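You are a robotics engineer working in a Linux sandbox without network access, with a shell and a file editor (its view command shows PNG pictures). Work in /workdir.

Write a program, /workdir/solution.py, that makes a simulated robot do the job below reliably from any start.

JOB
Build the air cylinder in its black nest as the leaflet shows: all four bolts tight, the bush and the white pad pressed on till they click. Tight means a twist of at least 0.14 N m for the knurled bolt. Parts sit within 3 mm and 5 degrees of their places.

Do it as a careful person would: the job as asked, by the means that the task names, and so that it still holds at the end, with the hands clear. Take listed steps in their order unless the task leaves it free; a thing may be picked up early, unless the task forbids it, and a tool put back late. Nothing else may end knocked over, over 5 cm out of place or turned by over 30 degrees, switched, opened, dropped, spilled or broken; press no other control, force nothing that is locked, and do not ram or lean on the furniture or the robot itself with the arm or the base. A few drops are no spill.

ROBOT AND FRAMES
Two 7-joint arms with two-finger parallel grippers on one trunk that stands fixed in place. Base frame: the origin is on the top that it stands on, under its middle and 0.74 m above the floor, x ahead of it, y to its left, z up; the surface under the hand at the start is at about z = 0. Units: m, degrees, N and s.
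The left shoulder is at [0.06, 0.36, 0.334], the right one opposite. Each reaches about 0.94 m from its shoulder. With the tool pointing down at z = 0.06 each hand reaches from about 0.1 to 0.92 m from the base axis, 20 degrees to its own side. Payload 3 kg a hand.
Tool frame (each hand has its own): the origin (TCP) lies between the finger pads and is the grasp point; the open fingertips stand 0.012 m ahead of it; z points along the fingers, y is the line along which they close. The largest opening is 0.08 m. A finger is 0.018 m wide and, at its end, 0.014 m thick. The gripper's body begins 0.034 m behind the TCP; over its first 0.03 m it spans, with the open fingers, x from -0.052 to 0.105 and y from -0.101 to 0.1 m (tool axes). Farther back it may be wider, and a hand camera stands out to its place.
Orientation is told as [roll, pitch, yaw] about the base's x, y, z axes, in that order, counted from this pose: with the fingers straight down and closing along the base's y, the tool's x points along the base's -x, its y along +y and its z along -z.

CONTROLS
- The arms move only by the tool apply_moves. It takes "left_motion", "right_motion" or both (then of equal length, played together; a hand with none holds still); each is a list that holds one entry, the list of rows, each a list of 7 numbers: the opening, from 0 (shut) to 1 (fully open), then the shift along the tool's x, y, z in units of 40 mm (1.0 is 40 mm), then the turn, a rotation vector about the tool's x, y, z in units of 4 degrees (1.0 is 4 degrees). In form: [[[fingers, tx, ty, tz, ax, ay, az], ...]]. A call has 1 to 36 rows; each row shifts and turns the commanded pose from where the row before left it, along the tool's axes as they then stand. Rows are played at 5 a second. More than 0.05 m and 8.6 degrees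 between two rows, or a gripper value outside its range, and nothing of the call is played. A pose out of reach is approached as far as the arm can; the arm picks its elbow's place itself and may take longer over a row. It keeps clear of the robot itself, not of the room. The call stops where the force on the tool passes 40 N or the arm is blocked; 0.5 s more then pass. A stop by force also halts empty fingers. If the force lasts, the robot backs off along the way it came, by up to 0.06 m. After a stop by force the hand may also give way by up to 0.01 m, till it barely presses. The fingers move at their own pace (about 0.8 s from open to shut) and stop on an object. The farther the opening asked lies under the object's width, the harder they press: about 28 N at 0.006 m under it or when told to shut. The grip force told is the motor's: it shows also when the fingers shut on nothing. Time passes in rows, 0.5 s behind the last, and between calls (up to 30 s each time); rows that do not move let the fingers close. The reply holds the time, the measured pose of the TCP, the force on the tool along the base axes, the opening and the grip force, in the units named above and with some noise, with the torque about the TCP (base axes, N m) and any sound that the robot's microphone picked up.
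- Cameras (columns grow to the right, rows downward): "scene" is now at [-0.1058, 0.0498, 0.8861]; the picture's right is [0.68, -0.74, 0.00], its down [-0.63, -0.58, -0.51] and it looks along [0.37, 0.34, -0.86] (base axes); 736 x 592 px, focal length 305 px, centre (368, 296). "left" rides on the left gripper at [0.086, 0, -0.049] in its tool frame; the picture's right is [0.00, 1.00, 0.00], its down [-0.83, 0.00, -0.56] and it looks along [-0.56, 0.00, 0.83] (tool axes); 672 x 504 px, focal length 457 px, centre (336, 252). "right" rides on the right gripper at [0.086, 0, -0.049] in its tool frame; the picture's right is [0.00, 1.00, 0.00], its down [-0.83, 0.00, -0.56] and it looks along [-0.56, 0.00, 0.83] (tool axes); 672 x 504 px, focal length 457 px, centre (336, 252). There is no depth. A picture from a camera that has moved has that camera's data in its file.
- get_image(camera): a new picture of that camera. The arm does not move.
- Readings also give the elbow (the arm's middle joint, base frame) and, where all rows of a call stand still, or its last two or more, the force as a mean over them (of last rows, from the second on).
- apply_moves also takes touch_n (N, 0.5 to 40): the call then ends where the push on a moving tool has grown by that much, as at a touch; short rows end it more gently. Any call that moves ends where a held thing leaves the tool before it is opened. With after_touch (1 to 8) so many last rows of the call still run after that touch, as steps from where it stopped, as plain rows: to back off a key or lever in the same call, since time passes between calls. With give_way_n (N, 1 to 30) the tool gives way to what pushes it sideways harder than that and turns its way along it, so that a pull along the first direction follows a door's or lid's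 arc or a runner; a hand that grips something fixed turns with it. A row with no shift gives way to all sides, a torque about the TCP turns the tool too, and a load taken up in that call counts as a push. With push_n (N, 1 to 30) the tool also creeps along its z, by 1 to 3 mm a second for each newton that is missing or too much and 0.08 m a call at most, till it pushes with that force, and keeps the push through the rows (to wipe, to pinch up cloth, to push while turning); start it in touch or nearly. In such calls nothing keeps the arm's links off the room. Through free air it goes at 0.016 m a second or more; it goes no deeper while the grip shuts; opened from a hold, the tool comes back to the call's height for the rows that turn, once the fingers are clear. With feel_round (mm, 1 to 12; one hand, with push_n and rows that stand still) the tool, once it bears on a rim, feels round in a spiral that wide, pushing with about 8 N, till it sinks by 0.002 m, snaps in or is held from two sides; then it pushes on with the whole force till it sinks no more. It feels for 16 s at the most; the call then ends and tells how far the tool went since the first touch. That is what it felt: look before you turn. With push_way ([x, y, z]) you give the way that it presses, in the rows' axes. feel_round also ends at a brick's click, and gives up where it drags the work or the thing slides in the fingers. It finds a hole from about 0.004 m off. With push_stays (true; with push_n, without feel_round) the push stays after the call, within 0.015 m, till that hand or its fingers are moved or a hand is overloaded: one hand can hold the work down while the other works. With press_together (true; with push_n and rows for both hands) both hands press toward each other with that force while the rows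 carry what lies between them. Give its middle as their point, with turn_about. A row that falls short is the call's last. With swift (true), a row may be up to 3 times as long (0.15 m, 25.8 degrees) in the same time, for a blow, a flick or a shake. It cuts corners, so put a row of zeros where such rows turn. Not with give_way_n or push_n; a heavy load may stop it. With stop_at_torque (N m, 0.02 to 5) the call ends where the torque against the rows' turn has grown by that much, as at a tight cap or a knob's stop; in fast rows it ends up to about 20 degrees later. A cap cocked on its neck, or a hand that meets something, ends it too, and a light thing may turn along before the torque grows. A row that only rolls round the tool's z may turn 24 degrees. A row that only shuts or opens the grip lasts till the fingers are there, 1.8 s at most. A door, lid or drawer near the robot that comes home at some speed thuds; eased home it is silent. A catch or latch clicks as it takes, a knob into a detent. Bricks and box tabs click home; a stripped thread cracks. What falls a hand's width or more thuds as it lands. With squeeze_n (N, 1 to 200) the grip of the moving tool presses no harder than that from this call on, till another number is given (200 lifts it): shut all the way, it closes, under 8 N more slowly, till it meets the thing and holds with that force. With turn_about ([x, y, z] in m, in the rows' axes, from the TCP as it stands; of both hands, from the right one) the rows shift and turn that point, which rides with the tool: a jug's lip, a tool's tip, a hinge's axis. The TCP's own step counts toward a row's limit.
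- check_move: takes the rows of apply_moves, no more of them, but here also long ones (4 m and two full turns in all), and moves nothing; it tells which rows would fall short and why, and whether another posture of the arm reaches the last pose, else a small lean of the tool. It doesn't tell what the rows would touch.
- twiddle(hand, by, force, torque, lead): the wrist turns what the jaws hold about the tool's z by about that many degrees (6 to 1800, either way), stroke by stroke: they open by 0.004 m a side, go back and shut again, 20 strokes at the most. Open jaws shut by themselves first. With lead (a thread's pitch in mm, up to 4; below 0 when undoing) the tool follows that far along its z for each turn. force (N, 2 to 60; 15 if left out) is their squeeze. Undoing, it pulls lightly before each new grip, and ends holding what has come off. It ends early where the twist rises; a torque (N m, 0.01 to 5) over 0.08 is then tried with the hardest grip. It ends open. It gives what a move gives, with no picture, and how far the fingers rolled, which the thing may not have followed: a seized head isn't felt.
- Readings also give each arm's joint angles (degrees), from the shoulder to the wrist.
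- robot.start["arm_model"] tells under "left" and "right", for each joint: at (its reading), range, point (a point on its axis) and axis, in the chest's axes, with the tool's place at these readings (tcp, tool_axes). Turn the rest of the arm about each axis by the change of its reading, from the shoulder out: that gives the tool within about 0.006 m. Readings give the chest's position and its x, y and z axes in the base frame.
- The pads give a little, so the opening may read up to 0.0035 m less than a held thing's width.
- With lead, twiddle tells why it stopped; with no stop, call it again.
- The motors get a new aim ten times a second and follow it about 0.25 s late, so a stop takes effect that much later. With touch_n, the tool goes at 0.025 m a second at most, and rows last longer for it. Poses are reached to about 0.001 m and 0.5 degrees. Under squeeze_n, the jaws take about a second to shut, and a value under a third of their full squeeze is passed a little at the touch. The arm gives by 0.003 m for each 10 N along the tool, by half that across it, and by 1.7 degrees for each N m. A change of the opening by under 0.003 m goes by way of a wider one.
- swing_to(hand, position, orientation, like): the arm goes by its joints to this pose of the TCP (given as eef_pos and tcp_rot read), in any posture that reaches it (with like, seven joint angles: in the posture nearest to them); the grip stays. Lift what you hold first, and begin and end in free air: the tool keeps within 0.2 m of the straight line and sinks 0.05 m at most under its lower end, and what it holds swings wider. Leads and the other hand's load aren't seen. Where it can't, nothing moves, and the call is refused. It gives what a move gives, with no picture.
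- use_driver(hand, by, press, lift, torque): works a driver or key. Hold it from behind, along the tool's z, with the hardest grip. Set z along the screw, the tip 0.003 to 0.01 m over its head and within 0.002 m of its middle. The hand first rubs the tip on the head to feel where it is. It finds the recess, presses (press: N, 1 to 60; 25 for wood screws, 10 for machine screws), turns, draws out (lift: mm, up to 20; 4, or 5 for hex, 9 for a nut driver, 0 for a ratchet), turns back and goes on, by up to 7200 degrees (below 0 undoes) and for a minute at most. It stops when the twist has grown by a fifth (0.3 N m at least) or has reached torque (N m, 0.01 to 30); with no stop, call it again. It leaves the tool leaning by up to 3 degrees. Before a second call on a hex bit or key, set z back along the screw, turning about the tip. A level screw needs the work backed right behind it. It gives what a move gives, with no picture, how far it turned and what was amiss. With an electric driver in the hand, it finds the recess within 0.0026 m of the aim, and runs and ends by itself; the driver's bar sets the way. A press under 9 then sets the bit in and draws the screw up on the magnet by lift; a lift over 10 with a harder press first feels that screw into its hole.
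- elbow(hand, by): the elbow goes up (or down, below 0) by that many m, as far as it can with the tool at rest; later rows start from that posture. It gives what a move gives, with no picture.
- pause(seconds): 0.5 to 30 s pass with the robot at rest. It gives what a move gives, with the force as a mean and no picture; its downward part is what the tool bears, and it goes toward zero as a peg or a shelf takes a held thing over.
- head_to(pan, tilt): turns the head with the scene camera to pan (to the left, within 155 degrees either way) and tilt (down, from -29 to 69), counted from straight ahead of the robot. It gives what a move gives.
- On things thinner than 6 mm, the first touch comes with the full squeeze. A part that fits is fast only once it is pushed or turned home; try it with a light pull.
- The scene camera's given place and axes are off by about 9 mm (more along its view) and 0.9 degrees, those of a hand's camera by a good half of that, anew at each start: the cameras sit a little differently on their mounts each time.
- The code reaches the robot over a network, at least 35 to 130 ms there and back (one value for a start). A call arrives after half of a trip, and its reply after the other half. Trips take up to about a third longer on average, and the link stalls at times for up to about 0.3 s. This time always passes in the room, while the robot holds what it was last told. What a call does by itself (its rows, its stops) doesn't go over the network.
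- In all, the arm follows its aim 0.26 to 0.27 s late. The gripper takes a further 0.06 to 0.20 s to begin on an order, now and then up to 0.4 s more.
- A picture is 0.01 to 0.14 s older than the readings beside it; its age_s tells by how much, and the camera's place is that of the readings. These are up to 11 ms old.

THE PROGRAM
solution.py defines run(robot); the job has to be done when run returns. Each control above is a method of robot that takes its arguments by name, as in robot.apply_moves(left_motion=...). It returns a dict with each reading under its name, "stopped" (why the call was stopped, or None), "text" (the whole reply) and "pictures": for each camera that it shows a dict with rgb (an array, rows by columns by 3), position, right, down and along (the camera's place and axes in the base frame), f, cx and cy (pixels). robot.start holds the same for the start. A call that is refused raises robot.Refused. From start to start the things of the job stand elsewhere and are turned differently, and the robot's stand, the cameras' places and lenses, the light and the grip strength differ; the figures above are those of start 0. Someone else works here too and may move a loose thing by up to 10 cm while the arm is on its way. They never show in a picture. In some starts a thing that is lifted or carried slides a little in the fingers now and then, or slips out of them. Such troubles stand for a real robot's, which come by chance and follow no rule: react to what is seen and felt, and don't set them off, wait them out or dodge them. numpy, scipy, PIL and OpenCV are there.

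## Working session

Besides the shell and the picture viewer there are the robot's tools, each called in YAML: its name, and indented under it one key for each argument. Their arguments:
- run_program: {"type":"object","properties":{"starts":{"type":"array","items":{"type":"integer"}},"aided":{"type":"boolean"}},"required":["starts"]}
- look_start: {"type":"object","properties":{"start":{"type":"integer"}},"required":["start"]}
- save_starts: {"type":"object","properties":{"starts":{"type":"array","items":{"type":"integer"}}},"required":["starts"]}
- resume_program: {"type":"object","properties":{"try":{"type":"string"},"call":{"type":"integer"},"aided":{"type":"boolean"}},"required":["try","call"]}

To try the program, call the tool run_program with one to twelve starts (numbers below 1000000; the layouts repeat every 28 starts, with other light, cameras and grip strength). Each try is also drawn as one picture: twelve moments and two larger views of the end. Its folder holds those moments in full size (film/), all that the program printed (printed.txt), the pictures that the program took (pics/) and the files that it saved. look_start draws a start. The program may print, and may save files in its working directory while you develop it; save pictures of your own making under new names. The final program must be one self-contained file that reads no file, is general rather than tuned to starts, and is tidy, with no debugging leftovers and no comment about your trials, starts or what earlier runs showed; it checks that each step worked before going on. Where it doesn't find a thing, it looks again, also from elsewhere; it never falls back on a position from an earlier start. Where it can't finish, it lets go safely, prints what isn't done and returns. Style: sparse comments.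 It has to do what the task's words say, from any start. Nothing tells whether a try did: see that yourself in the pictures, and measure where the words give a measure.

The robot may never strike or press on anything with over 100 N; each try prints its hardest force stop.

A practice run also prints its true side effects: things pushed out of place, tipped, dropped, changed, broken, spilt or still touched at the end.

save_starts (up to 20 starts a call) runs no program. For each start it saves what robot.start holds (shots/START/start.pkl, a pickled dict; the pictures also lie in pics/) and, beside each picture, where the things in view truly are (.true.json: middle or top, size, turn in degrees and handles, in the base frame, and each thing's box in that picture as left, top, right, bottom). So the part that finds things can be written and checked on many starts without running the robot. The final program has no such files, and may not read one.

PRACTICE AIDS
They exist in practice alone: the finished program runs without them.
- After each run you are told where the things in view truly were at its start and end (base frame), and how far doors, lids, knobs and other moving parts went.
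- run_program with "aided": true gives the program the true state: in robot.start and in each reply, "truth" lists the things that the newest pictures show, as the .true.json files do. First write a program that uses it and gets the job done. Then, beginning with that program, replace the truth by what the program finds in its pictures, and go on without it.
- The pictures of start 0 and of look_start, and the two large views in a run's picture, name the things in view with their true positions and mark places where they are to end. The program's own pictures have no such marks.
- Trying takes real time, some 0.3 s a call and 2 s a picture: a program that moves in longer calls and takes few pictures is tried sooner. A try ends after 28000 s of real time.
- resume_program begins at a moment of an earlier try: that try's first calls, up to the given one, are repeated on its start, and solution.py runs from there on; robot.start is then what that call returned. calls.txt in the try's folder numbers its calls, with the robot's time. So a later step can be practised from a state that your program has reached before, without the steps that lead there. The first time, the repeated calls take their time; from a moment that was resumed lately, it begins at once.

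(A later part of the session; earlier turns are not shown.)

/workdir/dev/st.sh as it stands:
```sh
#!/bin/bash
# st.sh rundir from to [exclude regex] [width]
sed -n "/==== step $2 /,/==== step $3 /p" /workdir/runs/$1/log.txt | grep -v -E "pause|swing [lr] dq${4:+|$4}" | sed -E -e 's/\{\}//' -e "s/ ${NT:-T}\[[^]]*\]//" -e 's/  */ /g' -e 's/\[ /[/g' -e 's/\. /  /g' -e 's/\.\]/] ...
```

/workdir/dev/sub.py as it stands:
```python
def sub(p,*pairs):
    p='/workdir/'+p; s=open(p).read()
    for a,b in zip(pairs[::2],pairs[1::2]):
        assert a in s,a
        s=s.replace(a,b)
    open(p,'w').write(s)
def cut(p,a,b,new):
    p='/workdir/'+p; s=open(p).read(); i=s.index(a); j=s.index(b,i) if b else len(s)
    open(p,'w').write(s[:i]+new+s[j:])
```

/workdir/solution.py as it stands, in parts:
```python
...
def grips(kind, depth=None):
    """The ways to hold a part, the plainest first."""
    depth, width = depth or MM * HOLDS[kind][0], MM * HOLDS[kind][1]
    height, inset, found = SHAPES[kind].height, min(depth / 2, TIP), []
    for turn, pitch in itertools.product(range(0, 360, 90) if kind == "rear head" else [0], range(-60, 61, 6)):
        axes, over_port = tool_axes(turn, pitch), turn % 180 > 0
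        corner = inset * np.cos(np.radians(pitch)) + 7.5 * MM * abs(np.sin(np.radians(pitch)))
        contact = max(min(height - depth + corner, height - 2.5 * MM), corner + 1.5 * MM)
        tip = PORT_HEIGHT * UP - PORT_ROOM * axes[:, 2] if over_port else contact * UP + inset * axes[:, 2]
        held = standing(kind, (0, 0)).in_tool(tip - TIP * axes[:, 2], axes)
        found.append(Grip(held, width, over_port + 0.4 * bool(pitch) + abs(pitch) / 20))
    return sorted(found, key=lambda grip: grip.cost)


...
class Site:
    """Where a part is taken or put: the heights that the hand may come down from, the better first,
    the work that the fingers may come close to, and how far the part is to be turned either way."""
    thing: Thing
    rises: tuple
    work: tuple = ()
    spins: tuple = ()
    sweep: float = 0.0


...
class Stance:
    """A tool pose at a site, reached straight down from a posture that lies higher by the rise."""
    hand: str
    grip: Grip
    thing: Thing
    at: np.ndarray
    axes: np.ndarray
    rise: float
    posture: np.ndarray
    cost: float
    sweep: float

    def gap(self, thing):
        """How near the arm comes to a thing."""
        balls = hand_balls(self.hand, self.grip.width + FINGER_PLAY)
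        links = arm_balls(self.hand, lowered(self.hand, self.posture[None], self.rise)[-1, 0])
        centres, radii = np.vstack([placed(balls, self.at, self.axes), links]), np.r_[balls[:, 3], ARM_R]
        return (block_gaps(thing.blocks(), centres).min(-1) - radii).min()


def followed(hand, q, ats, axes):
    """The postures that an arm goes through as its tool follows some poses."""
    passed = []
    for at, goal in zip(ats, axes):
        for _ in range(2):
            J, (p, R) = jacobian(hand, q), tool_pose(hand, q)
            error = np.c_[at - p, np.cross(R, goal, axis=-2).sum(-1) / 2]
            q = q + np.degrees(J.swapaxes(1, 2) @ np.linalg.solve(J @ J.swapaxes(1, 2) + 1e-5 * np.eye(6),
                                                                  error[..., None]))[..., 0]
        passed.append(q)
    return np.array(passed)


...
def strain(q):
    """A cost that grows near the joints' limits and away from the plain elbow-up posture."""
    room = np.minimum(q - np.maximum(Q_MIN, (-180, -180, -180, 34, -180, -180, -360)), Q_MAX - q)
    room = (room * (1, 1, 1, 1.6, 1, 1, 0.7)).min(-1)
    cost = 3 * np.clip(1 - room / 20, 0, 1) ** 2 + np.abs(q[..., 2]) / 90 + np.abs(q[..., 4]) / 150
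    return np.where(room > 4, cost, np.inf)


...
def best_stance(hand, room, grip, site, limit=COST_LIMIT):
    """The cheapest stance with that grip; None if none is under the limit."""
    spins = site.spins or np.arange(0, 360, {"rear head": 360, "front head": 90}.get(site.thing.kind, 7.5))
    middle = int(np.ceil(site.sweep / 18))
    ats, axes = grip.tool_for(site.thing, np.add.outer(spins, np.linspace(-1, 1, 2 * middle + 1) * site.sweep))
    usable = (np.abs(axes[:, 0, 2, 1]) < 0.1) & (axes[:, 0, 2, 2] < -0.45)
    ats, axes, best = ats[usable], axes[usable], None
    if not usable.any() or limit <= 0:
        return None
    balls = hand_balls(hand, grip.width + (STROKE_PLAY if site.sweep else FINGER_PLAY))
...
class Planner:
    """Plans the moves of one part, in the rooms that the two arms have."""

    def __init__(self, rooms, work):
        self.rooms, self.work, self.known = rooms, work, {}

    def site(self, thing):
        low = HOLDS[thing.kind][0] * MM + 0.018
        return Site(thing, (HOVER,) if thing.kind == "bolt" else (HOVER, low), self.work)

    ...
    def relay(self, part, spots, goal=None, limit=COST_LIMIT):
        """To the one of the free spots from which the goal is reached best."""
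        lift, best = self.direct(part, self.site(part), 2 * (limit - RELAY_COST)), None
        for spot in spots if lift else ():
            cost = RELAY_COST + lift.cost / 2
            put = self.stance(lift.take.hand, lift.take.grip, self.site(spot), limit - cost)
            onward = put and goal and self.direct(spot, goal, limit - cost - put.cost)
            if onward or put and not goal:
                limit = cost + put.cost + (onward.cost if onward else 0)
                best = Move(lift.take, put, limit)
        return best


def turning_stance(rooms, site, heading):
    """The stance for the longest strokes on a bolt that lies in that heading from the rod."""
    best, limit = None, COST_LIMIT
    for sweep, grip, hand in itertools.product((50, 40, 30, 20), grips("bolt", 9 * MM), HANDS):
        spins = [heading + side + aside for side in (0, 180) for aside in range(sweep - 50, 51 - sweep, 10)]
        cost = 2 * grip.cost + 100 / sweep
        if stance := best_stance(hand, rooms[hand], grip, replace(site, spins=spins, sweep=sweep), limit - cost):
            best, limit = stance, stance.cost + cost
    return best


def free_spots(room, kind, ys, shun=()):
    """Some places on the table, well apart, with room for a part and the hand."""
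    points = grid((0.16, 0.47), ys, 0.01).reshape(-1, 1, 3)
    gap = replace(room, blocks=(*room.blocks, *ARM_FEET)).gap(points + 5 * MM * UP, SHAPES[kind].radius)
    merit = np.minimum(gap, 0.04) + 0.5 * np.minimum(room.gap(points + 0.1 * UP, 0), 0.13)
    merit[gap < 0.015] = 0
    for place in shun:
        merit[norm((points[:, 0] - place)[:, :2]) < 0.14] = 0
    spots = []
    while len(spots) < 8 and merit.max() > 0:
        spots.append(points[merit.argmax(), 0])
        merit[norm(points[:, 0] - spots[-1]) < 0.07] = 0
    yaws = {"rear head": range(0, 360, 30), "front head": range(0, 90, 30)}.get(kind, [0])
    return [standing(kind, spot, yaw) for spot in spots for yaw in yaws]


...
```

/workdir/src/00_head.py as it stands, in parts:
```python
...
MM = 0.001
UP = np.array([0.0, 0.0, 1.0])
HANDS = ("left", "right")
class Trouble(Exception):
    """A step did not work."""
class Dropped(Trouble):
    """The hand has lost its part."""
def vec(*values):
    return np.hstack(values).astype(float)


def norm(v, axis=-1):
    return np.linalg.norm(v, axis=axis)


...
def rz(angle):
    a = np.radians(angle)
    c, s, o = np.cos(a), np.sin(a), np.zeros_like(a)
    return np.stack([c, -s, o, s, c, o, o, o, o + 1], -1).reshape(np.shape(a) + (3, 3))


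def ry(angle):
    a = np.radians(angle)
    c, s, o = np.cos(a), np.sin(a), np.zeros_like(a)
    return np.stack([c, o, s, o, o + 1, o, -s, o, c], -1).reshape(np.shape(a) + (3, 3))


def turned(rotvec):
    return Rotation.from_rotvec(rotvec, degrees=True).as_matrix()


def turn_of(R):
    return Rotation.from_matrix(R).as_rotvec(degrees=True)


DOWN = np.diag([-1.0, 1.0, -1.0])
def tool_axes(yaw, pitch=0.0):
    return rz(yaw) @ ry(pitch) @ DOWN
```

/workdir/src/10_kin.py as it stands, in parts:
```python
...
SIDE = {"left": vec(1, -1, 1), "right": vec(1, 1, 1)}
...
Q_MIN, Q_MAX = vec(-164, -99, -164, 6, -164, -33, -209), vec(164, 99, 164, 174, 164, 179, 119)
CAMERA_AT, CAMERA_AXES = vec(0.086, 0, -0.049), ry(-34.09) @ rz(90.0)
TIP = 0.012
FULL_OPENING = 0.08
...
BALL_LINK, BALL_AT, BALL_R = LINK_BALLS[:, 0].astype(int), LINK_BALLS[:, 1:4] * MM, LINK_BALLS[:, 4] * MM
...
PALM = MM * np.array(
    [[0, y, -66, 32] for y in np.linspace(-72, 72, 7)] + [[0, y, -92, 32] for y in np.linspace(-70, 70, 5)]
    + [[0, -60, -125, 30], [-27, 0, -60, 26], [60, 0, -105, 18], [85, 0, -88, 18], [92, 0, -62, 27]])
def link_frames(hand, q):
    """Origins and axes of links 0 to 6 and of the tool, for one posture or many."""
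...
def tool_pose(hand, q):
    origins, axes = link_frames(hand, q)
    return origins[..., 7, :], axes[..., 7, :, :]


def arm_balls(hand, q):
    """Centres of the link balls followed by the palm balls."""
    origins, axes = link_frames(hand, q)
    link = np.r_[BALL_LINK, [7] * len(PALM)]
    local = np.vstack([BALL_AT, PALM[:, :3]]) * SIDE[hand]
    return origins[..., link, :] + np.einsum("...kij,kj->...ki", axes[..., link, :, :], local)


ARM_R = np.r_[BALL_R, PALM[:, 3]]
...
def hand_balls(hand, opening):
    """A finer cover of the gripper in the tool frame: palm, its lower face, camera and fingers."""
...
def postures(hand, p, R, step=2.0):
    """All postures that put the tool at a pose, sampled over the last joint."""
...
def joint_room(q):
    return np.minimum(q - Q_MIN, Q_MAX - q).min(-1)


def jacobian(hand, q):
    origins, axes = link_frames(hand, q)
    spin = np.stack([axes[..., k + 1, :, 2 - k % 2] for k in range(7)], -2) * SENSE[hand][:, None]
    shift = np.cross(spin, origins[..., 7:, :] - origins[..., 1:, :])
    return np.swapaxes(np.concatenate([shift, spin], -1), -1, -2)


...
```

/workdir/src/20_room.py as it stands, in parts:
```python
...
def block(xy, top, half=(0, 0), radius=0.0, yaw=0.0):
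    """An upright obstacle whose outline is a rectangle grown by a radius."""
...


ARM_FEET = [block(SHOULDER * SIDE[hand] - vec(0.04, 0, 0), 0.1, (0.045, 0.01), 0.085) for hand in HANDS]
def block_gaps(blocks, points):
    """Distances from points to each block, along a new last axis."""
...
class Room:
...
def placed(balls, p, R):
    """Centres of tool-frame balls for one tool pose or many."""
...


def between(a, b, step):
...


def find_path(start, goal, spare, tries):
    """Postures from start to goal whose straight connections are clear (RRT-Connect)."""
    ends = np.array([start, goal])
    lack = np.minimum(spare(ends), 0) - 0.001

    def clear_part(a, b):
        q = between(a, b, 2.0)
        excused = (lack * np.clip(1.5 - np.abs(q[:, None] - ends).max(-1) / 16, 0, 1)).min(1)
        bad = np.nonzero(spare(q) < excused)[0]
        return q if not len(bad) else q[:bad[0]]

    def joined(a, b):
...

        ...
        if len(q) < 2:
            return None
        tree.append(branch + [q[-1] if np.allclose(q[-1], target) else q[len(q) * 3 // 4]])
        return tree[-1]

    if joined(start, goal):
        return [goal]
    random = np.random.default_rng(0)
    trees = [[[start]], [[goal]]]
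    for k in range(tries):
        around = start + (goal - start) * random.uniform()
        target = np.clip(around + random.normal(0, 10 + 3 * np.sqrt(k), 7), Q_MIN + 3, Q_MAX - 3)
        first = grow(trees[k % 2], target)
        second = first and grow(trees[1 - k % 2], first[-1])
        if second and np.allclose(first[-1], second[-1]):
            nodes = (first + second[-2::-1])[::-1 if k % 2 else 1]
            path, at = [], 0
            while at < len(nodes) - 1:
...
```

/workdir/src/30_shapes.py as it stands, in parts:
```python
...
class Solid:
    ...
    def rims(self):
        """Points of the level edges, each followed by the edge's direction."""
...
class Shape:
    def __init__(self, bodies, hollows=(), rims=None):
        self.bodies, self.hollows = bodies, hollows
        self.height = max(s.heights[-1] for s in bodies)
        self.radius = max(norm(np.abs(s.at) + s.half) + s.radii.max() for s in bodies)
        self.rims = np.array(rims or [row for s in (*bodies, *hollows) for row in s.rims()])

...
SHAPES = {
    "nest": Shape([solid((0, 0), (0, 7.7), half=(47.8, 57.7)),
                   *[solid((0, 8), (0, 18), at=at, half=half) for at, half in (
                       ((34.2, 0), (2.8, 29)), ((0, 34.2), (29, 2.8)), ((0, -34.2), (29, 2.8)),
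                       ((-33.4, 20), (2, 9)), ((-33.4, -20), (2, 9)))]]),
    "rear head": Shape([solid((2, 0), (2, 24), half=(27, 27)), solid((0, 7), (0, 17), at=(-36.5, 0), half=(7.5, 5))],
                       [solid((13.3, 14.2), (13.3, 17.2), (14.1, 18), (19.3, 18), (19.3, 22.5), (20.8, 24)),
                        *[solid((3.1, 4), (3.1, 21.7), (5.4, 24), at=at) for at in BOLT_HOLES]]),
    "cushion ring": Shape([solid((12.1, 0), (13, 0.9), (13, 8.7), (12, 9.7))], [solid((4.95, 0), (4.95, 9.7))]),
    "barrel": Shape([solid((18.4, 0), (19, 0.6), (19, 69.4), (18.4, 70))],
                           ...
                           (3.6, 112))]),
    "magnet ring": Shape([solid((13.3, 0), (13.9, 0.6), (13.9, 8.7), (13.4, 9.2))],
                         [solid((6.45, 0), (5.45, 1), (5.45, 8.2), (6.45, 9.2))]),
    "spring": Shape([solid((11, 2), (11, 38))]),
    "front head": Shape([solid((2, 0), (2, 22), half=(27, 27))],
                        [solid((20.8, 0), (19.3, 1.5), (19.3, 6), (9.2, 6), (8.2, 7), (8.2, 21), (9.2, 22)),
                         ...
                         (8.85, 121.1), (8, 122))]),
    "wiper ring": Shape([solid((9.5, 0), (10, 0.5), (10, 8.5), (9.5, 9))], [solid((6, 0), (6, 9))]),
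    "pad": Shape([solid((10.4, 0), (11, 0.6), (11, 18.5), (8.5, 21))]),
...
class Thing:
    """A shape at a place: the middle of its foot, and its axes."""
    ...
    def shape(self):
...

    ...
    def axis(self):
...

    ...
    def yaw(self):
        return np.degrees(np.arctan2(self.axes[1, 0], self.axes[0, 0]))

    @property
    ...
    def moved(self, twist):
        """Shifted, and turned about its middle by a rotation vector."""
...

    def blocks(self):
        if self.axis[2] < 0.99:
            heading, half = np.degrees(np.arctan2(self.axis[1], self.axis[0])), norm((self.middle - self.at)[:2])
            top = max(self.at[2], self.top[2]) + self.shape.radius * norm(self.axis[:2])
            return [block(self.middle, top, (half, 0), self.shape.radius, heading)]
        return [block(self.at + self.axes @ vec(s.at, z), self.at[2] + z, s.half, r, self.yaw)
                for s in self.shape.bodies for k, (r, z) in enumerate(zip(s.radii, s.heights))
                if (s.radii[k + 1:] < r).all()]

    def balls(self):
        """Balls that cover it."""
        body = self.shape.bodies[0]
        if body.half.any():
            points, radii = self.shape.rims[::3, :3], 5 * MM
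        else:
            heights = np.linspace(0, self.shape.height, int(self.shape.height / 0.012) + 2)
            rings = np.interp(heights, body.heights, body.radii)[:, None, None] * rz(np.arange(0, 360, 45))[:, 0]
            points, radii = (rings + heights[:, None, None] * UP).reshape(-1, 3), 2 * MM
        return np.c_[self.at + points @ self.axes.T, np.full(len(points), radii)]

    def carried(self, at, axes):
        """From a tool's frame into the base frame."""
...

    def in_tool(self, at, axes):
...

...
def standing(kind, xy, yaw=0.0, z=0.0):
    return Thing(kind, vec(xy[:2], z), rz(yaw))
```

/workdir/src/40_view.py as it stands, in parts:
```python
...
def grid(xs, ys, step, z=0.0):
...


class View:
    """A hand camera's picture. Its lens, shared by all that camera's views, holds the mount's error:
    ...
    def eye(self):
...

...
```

View /workdir/start0/pics/000_scene.png

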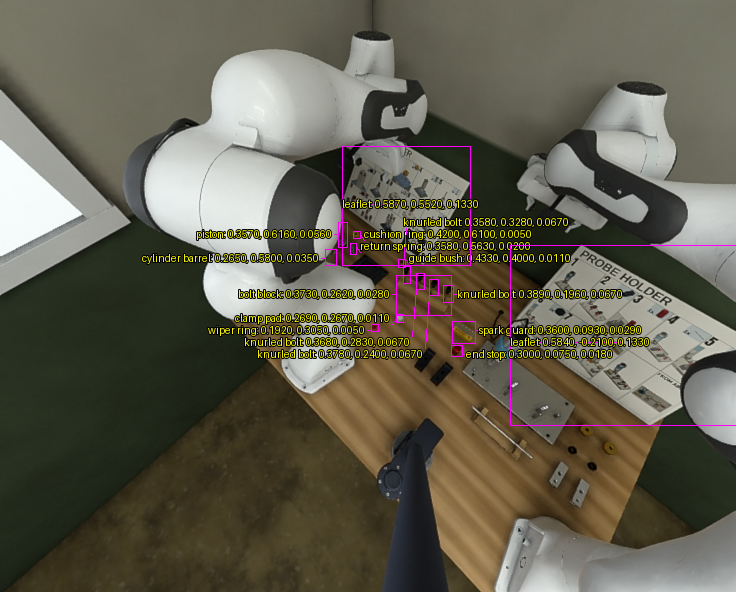

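```bash
cd /workdir; cp -r src /workdir/data/src_v1; cat > src/60_plan.py <<'E'
# ---------------------------------------------------------------- choosing grips and postures

# How far below its top, in mm, the fingertips take each part, and how wide it is there.
HOLDS = {"rear head": (12, 58), "cushion ring": (5, 26), "barrel": (22, 38), "piston": (24, 10),
         "magnet ring": (7.5, 28), "spring": (16, 21.5), "front head": (12, 58), "bush": (8, 24),
         "bolt": (14, 17.6), "wiper ring": (7.5, 20), "pad": (11, 22)}
PORT_HEIGHT, PORT_ROOM = 0.012, 0.007
FINGER_PLAY, STROKE_PLAY = 0.012, 0.005
FINGER_END = vec(0.009, 0.014, TIP)
HOVER = 0.07
RELAY_COST, COST_LIMIT = 2.0, 30.0


@dataclass(eq=False)
class Grip:
    """A part as it sits in the tool frame, and how far the fingers are open around it."""
    held: Thing
    opening: float
    cost: float = 0.0

    def tool_for(self, thing, spin):
        axes = rz(spin) @ thing.axes @ self.held.axes.T
        return thing.middle - axes @ self.held.middle, axes

    @cached_property
    def approaches(self):
        """A low part may also stand to one side, for a finger to push it to the middle."""
        room = (FULL_OPENING - self.opening) / 2
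        return [self] + [Grip(self.held.moved(vec(0, aside, 0, 0, 0, 0)), self.opening + 2 * abs(aside), self.cost + 2.5)
                         for aside in (room / 2, -room / 2, room, -room) if self.held.is_low and abs(aside) > 4 * MM]


def grip_at(part, tip, axes, cost):
    return Grip(part.in_tool(tip - TIP * axes[:, 2], axes), HOLDS[part.kind][1] * MM + FINGER_PLAY, cost)


@cache
def standing_grips(kind, depth):
    height, inset, found = SHAPES[kind].height, min(depth / 2, TIP), []
    turns = range(0, 360, 90) if kind == "rear head" else [0]
    offsets = [0] if kind == "bolt" else vec(0, 1, -1) * (0.012 if "head" in kind else 3.5 * MM)
    for turn, pitch, offset in itertools.product(turns, range(-60, 61, 6), offsets):
        axes, over_port = tool_axes(turn, pitch), turn % 180 > 0
        corner = inset * np.cos(np.radians(pitch)) + 7.5 * MM * abs(np.sin(np.radians(pitch)))
        contact = max(min(height - depth + corner, height - 2.5 * MM), corner + 1.5 * MM)
        tip = PORT_HEIGHT * UP - PORT_ROOM * axes[:, 2] if over_port else contact * UP + inset * axes[:, 2]
        cost = 0.5 * over_port + 0.2 * bool(pitch) + abs(pitch) / 40 + bool(offset)
        found.append(grip_at(standing(kind, (0, 0)), tip + offset * rz(turn)[:, 0], axes, cost))
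    return sorted(found, key=lambda grip: grip.cost)


def grips(part):
    """The ways to hold a part, the plainest first."""
    depth = HOLDS[part.kind][0] * MM
    if part.tilt < 20:
        return standing_grips(part.kind, depth)
    below_top = {"bolt": 7 * MM, "bush": 4 * MM, "piston": 0.06}.get(part.kind, min(depth, part.shape.height / 2))
    contact, found = part.top - below_top * part.axis, []
    for turn, pitch in itertools.product((0, 180), range(-54, 55, 6)):
        axes = tool_axes(part.yaw + turn, pitch)
        inset = (contact[2] - part.floor - 1.5 * MM - FINGER_END[0] * abs(axes[2, 0])) / -axes[2, 2]
        found.append(grip_at(part, contact + min(inset, 5 * MM) * axes[:, 2], axes, abs(pitch) / 80))
    return sorted(found, key=lambda grip: grip.cost)


def fingertip_holds(part):
    """The ways to bear on a low part with a corner of the shut fingers."""
    spot = vec(part.middle[:2], 2 * part.middle[2] - part.floor)
    for pitch, roll in itertools.product(range(-42, 43, 12), (8, -8, 16, -16, 22, -22)):
        axes = tool_axes(0, pitch) @ turned(vec(roll, 0, 0))
        yield Grip(part.in_tool(spot + axes @ (FINGER_END * np.sign(axes[2])), axes), 0, abs(roll) / 20)


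@dataclass(eq=False)
class Site:
    """Where a part is taken or put: the heights that the hand may come down from, the better first,
    the work that the fingers may come close to, and how far the part is to be turned either way or drawn along."""
    thing: Thing
    rises: tuple
    work: tuple = ()
    spins: tuple = ()
    sweep: float = 0.0
    slide: tuple = (0.0, 0.0, 0.0)


@dataclass
class Stance:
    """A tool pose at a site, reached straight down from a posture that lies higher by the rise."""
    hand: str
    grip: Grip
    site: Site
    at: np.ndarray
    axes: np.ndarray
    rise: float
    posture: np.ndarray
    cost: float

    def gap(self, thing):
        """How near the arm comes to a thing."""
        balls = hand_balls(self.hand, self.grip.opening)
        links = arm_balls(self.hand, lowered(self.hand, self.posture[None], self.rise)[-1, 0])
        centres, radii = np.vstack([placed(balls, self.at, self.axes), links]), np.r_[balls[:, 3], ARM_R]
        return (block_gaps(thing.blocks(), centres).min(-1) - radii).min()


def followed(hand, q, ats, axes):
    """The postures that an arm goes through as its tool follows some poses."""
    passed = []
    for at, goal in zip(ats, axes):
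        for _ in range(2):
            J, (p, R) = jacobian(hand, q), tool_pose(hand, q)
            error = np.c_[at - p, np.cross(R, goal, axis=-2).sum(-1) / 2]
            q = q + np.degrees(J.swapaxes(1, 2) @ np.linalg.solve(J @ J.swapaxes(1, 2) + 1e-5 * np.eye(6),
                                                                  error[..., None]))[..., 0]
        passed.append(q)
    return np.array(passed)


def lowered(hand, q, drop):
    at, axes = tool_pose(hand, q[0])
    return followed(hand, q, between(at, at - drop * UP, 0.025), itertools.repeat(axes))


def strain(q):
    """A cost that grows near the joints' limits and away from the plain elbow-up posture."""
    room = np.minimum(q - np.maximum(Q_MIN, (-180, -180, -180, 34, -180, -180, -360)), Q_MAX - q)
    room = (room * (1, 1, 1, 1.6, 1, 1, 0.7)).min(-1)
    cost = 3 * np.clip(1 - room / 20, 0, 1) ** 2 + np.abs(q[..., 2]) / 90 + np.abs(q[..., 4]) / 150
    return np.where(room > 4, cost + 1.5 * (q[..., 5] < 5), np.inf)


def crowding(gap, enough):
    return np.where(gap >= 0, 2 * np.clip(1 - gap / enough, 0, 1) ** 2, np.inf)


def cramp(hand, room, grip, site, ats, axes):
    """The cost of the hand's nearness to other things, for each row of poses."""
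    balls = hand_balls(hand, grip.opening)
    centres = placed(balls, ats, axes)
    close = np.min([centres[..., 2], *np.moveaxis(block_gaps(site.work, centres), -1, 0)], (0, 2)) - balls[:, 3]
    gap = np.minimum(room.gap(centres, balls[:, 3]).min(1), close[:, balls[:, 2] < -0.035].min(1))
    blocked = close.min(1) < MM * bool(site.sweep)
    if grip.opening and abs(grip.held.middle[1]) > 3 * MM:
        pushed = site.thing.middle * (1, 1, 0) - grip.held.middle[1] * axes[:, 0, :, 1]
        blocked |= block_gaps([*room.blocks, *site.work], pushed).min(-1) < HOLDS[site.thing.kind][1] * MM / 2
    return np.where(blocked, np.inf, crowding(gap - 3 * MM, 0.015))


def best_stance(hand, room, grip, site, limit=COST_LIMIT):
    """The cheapest stance with that grip; None if none is under the limit."""
    spins = site.spins or np.arange(0, 360, site.thing.symmetry or 7.5)
    middle = int(np.ceil(site.sweep / 13 + norm(site.slide) / 0.02))
    shares = np.linspace(-1, 1, 2 * middle + 1)
    ats, axes = grip.tool_for(site.thing, np.add.outer(spins, shares * site.sweep))
    if limit <= grip.cost or axes[0, 0, 2, 2] > -0.4:
        return None
    ats, best = ats + np.outer(np.maximum(shares, 0), site.slide), None
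    cramps = cramp(hand, room, grip, site, ats, axes)
    for (extra, rise), k in itertools.product(enumerate(site.rises), np.argsort(cramps)):
        cost, pose = grip.cost + cramps[k] + 1.5 * extra, (ats[k, middle], axes[k, middle])
        q = postures(hand, pose[0] + rise * UP, pose[1], 3.0) if cost < limit else np.zeros((0, 7))
        q = q[cost + strain(q) + 0.2 < limit]
        if not len(q):
            continue
        passed = lowered(hand, q, rise)
        costs = cost + np.abs(np.diff(passed, axis=0)).max((0, 2)) / 20
        swept = [followed(hand, passed[-1], ats[k, middle::way], axes[k, middle::way])[-1] for way in (1, -1) if middle]
        passed = np.array([passed[0], passed[len(passed) // 2], passed[-1], *swept])
        costs += strain(passed).max(0) * (2 if site.sweep else 1)
        passed, costs = passed[:, costs < limit], costs[costs < limit]
        if len(costs):
            costs += crowding(room.spare(hand, passed).min(0), 0.025)
            if costs.min() < limit:
                limit = costs.min()
                best = Stance(hand, grip, site, *pose, rise, passed[0, costs.argmin()], limit)
    return best


@dataclass
class Move:
    """One carry of a part, or without a put, a draw along the table. Its cost includes what has to follow."""
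    take: Stance
    put: Stance = None
    cost: float = 0.0


class Planner:
    """Plans the moves of one part, in the rooms that the two arms have."""

    def __init__(self, rooms, work):
        self.rooms, self.work, self.known = rooms, work, {}

    def site(self, thing):
        near = block_gaps(self.work, thing.middle * (1, 1, 0)) < 0
        clear = max([0, *np.array(self.work)[near, 6] - thing.floor]) + 0.015
        low = HOVER if thing.kind == "bolt" else HOLDS[thing.kind][0] * MM + 0.018
        return Site(thing, sorted({max(HOVER, clear), max(low, clear)}, reverse=True), self.work)

    def stance(self, hand, grip, site, limit):
        stance, tried = self.known.get((hand, grip, site.thing), (None, 0))
        if not stance and limit > tried:
            stance = best_stance(hand, self.rooms[hand], grip, site, limit)
            self.known[hand, grip, site.thing] = stance, limit
        return stance if stance and stance.cost < limit else None

    def lift(self, hand, grip, site, limit):
        best = None
        for approach in grip.approaches:
            best = self.stance(hand, approach, site, best.cost if best else limit) or best
        return best

    def lifts(self, part, limit):
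        """The ways to take a part, as (grip, stance)."""
        site = self.site(part)
        for grip, hand in itertools.product(grips(part), HANDS):
            if take := self.lift(hand, grip, site, limit):
                limit = min(limit, take.cost + 3) if part.tilt < 20 else limit
                yield grip, take

    def direct(self, part, goal, limit=COST_LIMIT):
        best, site = None, self.site(part)
        for grip, hand in itertools.product(grips(part), HANDS):
            put = self.stance(hand, grip, goal, limit - grip.cost)
            if take := put and self.lift(hand, grip, site, limit - put.cost):
                limit = take.cost + put.cost
                best = Move(take, put, limit)
        return best

    def relay(self, part, spots, goal=None, limit=COST_LIMIT):
        """To the one of the free spots from which the goal is reached best."""
        lifts, best = sorted(self.lifts(part, limit - RELAY_COST), key=lambda lift: lift[1].cost), None
        for spot in spots if lifts else ():
            cost, site = RELAY_COST + spot.tilt % 90 / 6, self.site(spot)
            if goal and part.tilt < 20:
                onward = self.direct(spot, goal, limit - cost - lifts[0][1].cost)
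                cost += onward.cost if onward else np.inf
            for grip, take in lifts:
                if put := self.stance(take.hand, grip, site, limit - cost - take.cost):
                    limit = cost + take.cost + put.cost
                    best = Move(take, put, limit)
        return best

    def draw(self, part):
        """A way to draw a part along the table to where it can be taken."""
        floor = replace(self.rooms["left"], blocks=(*self.rooms["left"].blocks, *self.work, *ARM_FEET))
        slides = [length * rz(angle)[0] for length in (0.06, 0.03) for angle in range(0, 360, 30)]
        gaps = [floor.gap(np.linspace(0, slide, 5)[:, None] + vec(part.middle[:2], MM), 0) for slide in slides]
        for gap, slide in sorted(zip(gaps, slides), key=lambda pair: -pair[0][-1]):
            if gap.min() < min(gap[0], part.shape.radius + 5 * MM):
                continue
            best, site = None, replace(self.site(part), spins=range(0, 360, 15), slide=slide)
            for hold, hand in itertools.product(fingertip_holds(part), HANDS):
                best = best_stance(hand, self.rooms[hand], hold, site, best.cost if best else COST_LIMIT) or best
            if best and any(self.lifts(part.moved(vec(slide, 0, 0, 0)), 9)):
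                return Move(best)
        return None


def turning_stance(rooms, site, heading, depth, sweeps):
    """The stance for the longest strokes on a bolt that lies in that heading from the rod."""
    best, limit = None, COST_LIMIT
    for sweep, grip, hand in itertools.product(sweeps, standing_grips("bolt", depth), HANDS):
        spins = [heading + side + aside for side in (0, 180) for aside in range(sweep - 50, 51 - sweep, 10)]
        grip = Grip(grip.held, grip.opening - FINGER_PLAY + STROKE_PLAY, 4 * grip.cost + 100 / sweep)
        if stance := best_stance(hand, rooms[hand], grip, replace(site, spins=spins, sweep=sweep), limit):
            best, limit = stance, stance.cost
    return best


def free_spots(room, part, ys):
    """Some places on the table, well apart, with room for a part and the hand.

    A part that has fallen over is turned a quarter back there; a low one may be left to tip the rest of the way."""
    points = grid((0.16, 0.47), ys, 0.01).reshape(-1, 1, 3)
    gap = replace(room, blocks=(*room.blocks, *ARM_FEET)).gap(points + 5 * MM * UP, part.shape.radius)
    merit = np.minimum(gap, 0.04) + 0.5 * np.minimum(room.gap(points + 0.1 * UP, 0), 0.13)
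    merit[gap < 0.015] = 0
    spots = []
    while len(spots) < 10 and merit.max() > 0:
        spots.append(points[merit.argmax(), 0])
        merit[norm(points[:, 0] - spots[-1]) < 0.07] = 0
    tilts = 90 * (part.tilt > 135) + (vec(0, 10, 18) if part.is_low and part.tilt > 20 else vec(0))
    poses = [resting(part.kind, spot, 0, tilt) for tilt in tilts for spot in spots]
    return [pose.moved(vec(0, 0, 0, yaw * UP)) for pose in poses for yaw in range(0, pose.symmetry or 1, 30)]


E
cat > /tmp/p.py <<'E'
exec(open('/workdir/dev/sub.py').read())
sub('src/30_shapes.py','''        return np.degrees(np.arctan2(self.axes[1, 0], self.axes[0, 0]))
''','''        return np.degrees(np.arctan2(-self.axes[0, 1], self.axes[1, 1]))

    @property
    def tilt(self):
        return round(np.degrees(np.arctan2(norm(self.axis[:2]), self.axis[2])), 3)

    @property
    def floor(self):
        return self.at[2] + (self.shape.rims[:, :3] @ self.axes[2]).min()

    @property
    def is_low(self):
        return self.shape.height < 0.03

    @property
    def symmetry(self):
        """The least turn about the vertical that leaves it as it is; 0 if any does."""
        return 360 if abs(self.axis[2]) < 0.99 else {"front head": 90}.get(self.kind, 360 * self.shape.is_square)
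''','''        self.rims = np.array(rims''','''        self.is_square = bool(bodies[0].half.any())
        self.rims = np.array(rims''',
'''    return Thing(kind, vec(xy[:2], z), rz(yaw))
''','''    return Thing(kind, vec(xy[:2], z), rz(yaw))


def resting(kind, xy, yaw, tilt, floor=0.0):
    """Tipped over toward that yaw, with its middle over a place."""
    thing = Thing(kind, np.zeros(3), rz(yaw) @ ry(tilt))
    return replace(thing, at=vec(xy[:2] - thing.middle[:2], floor - thing.floor))
''','''        if self.axis[2] < 0.99:
            heading, half = np.degrees(np.arctan2(self.axis[1], self.axis[0])), norm((self.middle - self.at)[:2])
            top = max(self.at[2], self.top[2]) + self.shape.radius * norm(self.axis[:2])
            return [block(self.middle, top, (half, 0), self.shape.radius, heading)]
''','''        if self.tilt > 8:
            top = max(self.at[2], self.top[2]) + self.shape.radius * norm(self.axis[:2])
            return [block(self.middle, top, (norm((self.middle - self.at)[:2]), 0), self.shape.radius, self.yaw)]
''','''        if body.half.any():
''','''        if self.shape.is_square:
''')
sub('src/20_room.py','''def find_path(start, goal, spare, tries):
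    """Postures from start to goal whose straight connections are clear (RRT-Connect)."""
''','''def find_path(hand, start, goal, spare, tries):
    """Postures from start to goal whose straight connections are clear: by one short detour, else by RRT-Connect."""
''','''    trees = [[[start]], [[goal]]]
''','''    detours = np.linspace(start, goal, 600) + random.normal(0, random.uniform(3, 30, (600, 1)), (600, 7))
    detours = detours[(joint_room(detours) > 3) & (spare(detours) > 0)]
    lengths = norm(detours - start) + norm(detours - goal) + 200 * tool_pose(hand, detours)[0][:, 2]
    for detour in detours[np.argsort(lengths)[:80]]:
        if joined(start, detour) and joined(detour, goal):
            return [detour, goal]
    trees = [[[start]], [[goal]]]
''')
E
python /tmp/p.py
cat > src/70_arm.py <<'E'
# ---------------------------------------------------------------- driving an arm

class Arm:
    """One arm with its gripper and camera. The readings are shared with the other arm."""

    def __init__(self, robot, hand, readings):
        self.robot, self.hand, self.readings = robot, hand, readings
        self.opening, self.held, self.held_width, self.clicked = FULL_OPENING, None, 0.0, False
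        self.aim, self.aim_axes, self.clear_height = self.at, self.axes, 0.0
        self.lens, self.bias = np.zeros(6), []

    @property
    def q(self):
        return vec(self.readings[self.hand + "_joint angles"])

    @property
    def at(self):
        return vec(self.readings[self.hand + "_eef_pos"])

    @property
    def axes(self):
        return Rotation.from_euler("xyz", self.readings[self.hand + "_tcp_rot"], degrees=True).as_matrix() @ DOWN

    @property
    def width(self):
        return self.readings[self.hand + "_width"]

    @property
    def load(self):
        return self.held.carried(self.at, self.axes)

    def balls(self):
        return np.c_[arm_balls(self.hand, self.q), ARM_R]

    def call(self, control, **arguments):
        reply = getattr(self.robot, control)(**arguments)
        self.readings.update(reply)
        self.clicked |= any(sound in str(reply.get("heard")) for sound in ("snap", "click"))
        if reply["stopped"] or "push_n" in arguments:
            self.aim = self.at
            if not {"touch_n", "push_n"} & arguments.keys() or norm(turn_of(self.axes.T @ self.aim_axes)) > 1.5:
                self.aim_axes = self.axes
        if self.held and self.width < self.held_width - 3.5 * MM:
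            self.aim, self.aim_axes = self.at, self.axes
            raise Dropped(f"the {self.held.kind} has left the fingers")
        return reply

    def play(self, rows, **options):
        """Rows of an opening, a shift and a turn. Tells whether they ran to their end."""
        rows = np.array(rows) / vec(FULL_OPENING, [0.04] * 3, [4] * 3)
        return not self.call("apply_moves", **{self.hand + "_motion": [rows.tolist()]}, **options)["stopped"]

    def go(self, at, axes=None, speed=0.1, **options):
        """Straight to a pose; tells whether the way was free."""
        axes = self.aim_axes if axes is None else axes
        shift, turn = (at - self.aim) @ self.aim_axes, turn_of(self.aim_axes.T @ axes)
        count = min(int(max(norm(shift) / speed * 5, norm(turn) / 6)) + 1, 36)
        self.aim, self.aim_axes = at, axes
        return self.play([vec(self.opening, shift @ turned(turn * k / count) / count, turn / count)
                          for k in range(count)], **options)

    def rise(self, **options):
        """Back up to where the last swing ended."""
        return self.aim[2] >= self.clear_height or self.go(vec(self.aim[:2], self.clear_height), **options)

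    def push(self, force, seconds=1.0, **options):
        way = (-UP @ self.aim_axes).tolist()
        self.play([vec(self.opening, np.zeros(6))] * int(5 * seconds), push_n=force, push_way=way, **options)

    def grip(self, opening):
        if min(opening, FULL_OPENING) != self.opening:
            self.opening = min(opening, FULL_OPENING)
            self.play([vec(self.opening, np.zeros(6))] * 2)

    def stroke(self, about, sweep, pace, torque, count=1):
        """Turns what stands between the fingers clockwise about an upright line, from one side of the present
        pose to the other. Tells how far, and whether the twist reached that torque."""
        at, axes, rows = self.aim, self.aim_axes, []
        for opening, angle in (self.opening, -sweep), (0, 2 * sweep), (self.opening, -sweep):
            steps = int(np.ceil(abs(angle) / (pace if angle > 0 else max(pace, 8))))
            rows += [vec(rows[-1][0], np.zeros(6)), vec(opening, np.zeros(6))] if rows else []
            rows += [vec(opening, -axes[2] * angle / steps * 0.005 * MM, -axes[2] * angle / steps)] * steps
        pivot = ((about - at) * (1, 1, 0) @ axes).tolist()
        if self.play(rows * count, turn_about=pivot, stop_at_torque=torque, swift=pace > 8):
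            return 2 * sweep * count, False
        angle = sweep - turn_of(self.axes @ axes.T)[2]
        self.play([vec(self.opening, np.zeros(6))] * 2)
        self.go(at, axes)
        return angle, True

    def swing(self, goal, room):
        """By a clear path of short joint moves to a posture. It plans anew where the arm strays from the path."""
        fingers = [[0, side * (self.width / 2 + 9 * MM), z, 14 * MM] for side in (1, -1) for z in (0, -0.02)]
        balls = np.vstack([PALM * vec(SIDE[self.hand], 1), fingers] + ([self.held.balls()[::2]] if self.held else []))

        def spare(q, margin):
            centres = placed(balls, *tool_pose(self.hand, q))
            gap = np.minimum(room.gap(centres, balls[:, 3]), (centres[..., 2] - balls[:, 3]).min(-1))
            return np.minimum(room.spare(self.hand, q), (gap - margin) * 0.015 / margin)

        self.clear_height = 0.0
        for last in (False, False, True):
            path = (find_path(self.hand, self.q, goal, partial(spare, margin=0.035), 0)
                    or find_path(self.hand, self.q, goal, partial(spare, margin=0.022), 200)
                    or find_path(self.hand, self.q, goal, partial(spare, margin=0.012), 900))
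            if not path:
                raise Trouble(f"the {self.hand} arm finds no clear way")
            steps = []
            for start, node in zip([self.q, *path], path):
                elbow = link_frames(self.hand, between(start, node, 3))[0][:, 3]
                count = int(max(norm(np.diff(elbow, axis=0)).sum() / 0.07, np.abs(node - start).max() / 45)) + 1
                steps += list(np.linspace(start, node, count + 1)[1:])
            if all(self.stride(q) < 0.02 or last for q in steps):
                break
        self.clear_height = self.aim[2]

    def stride(self, q, halvings=2):
        """To a posture nearby; tells how far the links end from it.

        What the robot refuses is done in halves, and at last in a straight line."""
        at, axes = tool_pose(self.hand, q)
        angles = Rotation.from_matrix(axes @ DOWN).as_euler("xyz", degrees=True)
        try:
            if not self.call("swing_to", hand=self.hand, position=at.tolist(), orientation=angles.tolist(),
                             like=q.tolist())["stopped"]:
                self.aim, self.aim_axes = at, axes
        except self.robot.Refused:
            for half in ((self.q + q) / 2, q) if halvings else ():
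                self.stride(half, halvings - 1)
            if not halvings:
                self.go(at, axes)
        if norm(self.at - at) > 0.012:
            self.aim, self.aim_axes = self.at, self.axes
            raise Trouble(f"the {self.hand} arm was stopped on its way")
        return norm(arm_balls(self.hand, self.q) - arm_balls(self.hand, q))[np.nonzero(BALL_LINK > 2)].max()

    def picture(self, others):
        self.call("pause", seconds=0.5)
        picture = self.robot.get_image(camera=self.hand)["pictures"][self.hand]
        self.bias.append(picture["position"] - self.at - self.axes @ CAMERA_AT)
        picture = dict(picture, position=picture["position"] - np.median(self.bias, 0))
        return View(picture, self.lens, self.width, np.vstack([others, self.balls()[:len(BALL_R)]]))


E
dev/st.sh 020_start112 3 4 "zzz" 170 | tail -12;  dev/st.sh 020_start112 2 3 "zzz" 170 | tail -9
```

```text
 233 apply l touch_n: 6 o0 d[-22.5 0 70.5] -> [331.2 465 134.6] [0.2 17.6 22.4] F[-1.4 -0.2 0.6] w9.5 TOUCH 
 err [0.6 -0.1 5.9] [0.2 0 -0.2] foot [330.6 465.1 31.9]
fit measure_held [235] piston [330.5 465.2 31.4] yaw 7.3 lean [0.1 -0.2] moved [-0.4 0 0] c 0.57 TRUE [331 465 88] z[0.032, 0.144] yaw -20.0 tilt 0
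fit measure_held [235] piston [330.5 465.2 31.2] yaw 7.3 lean [0.3 -0.1] moved [-0.4 -0.1 -0.2] c 0.57 TRUE [331 465 88] z[0.032, 0.144] yaw -20.0 tilt 0
 236 apply l push_n: 10 o0 -> [331.2 465.9 134.4] [0 17.7 22.4] F[-0.8 -1.8 8.5] w9.5 
 237 apply l o18 -> [331.1 465.7 134.4] [0.2 17.7 22.4] F[0 -0.7 -0.5] w17.6 
 238 apply l o18 d[29.8 0 -93.7] -> [331 465.1 230] [0.2 17.6 22.4] F[0.1 0.1 -0.1] w17.6 
 err [-0.2 -0.8 -2.7] [0.2 0 -0.2]
 239 apply l o80 -> [331.1 465 229.8] [0.2 17.6 22.4] F[-0.1 0.8 -0.3] w80.1 
fit put [241] piston [330.3 465.3 33.3] yaw 0.0 moved [0.2 0.5 1.3] c 0.62 TRUE [331 466 88] z[0.032, 0.144] yaw -20.0 tilt 0
fit locate [241] piston [330.8 465.5 32] yaw 0.0 moved [0.7 0.7 0] c 0.64 TRUE [331 466 88] z[0.032, 0.144] yaw -20.0 tilt 0
==== step 4 magnet ring after call 241 real 367 cpu 26
fit measure_held [201] barrel [330.4 465.9 30] yaw -14.6 lean [-0.1 0] moved [0 0 0] c 0.67 TRUE [330 466 65] z[0.03, 0.1] yaw 159.0 tilt 0
 202 apply l push_n: 10, feel_round: 3 o0 -> [331.3 463.5 88.2] [1.2 18 25] F[-1.4 0.5 1.3] w37.4 stopped in row 5 (left hand): it sank and bears again, or is held from t
 203 apply l o45 -> [331.3 463.5 88.2] [1.2 18 25] F[1.1 0.7 0.6] w45.3 
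 204 apply l o45 d[12.5 0.8 -38.5] -> [331.1 462.6 128.1] [1.2 17.9 25] F[0.8 0.4 0.7] w45.3 
 err [-0.2 -0.9 -0.6] [0 -0.1 0]
 205 apply l o80 -> [331.1 462.7 128] [1.2 18 25] F[-1.1 0.1 0.4] w79.5 
fit put [207] barrel [330.6 464.8 25.9] yaw 0.0 moved [0.5 -0.6 -0.1] c 0.58 TRUE [330 465 61] z[0.026, 0.096] yaw 161.0 tilt 0
fit locate [207] barrel [330.5 464.8 26] yaw 0.0 moved [0.4 -0.6 0] c 0.58 TRUE [330 465 61] z[0.026, 0.096] yaw 161.0 tilt 0
==== step 3 piston after call 207 real 316 cpu 23
```

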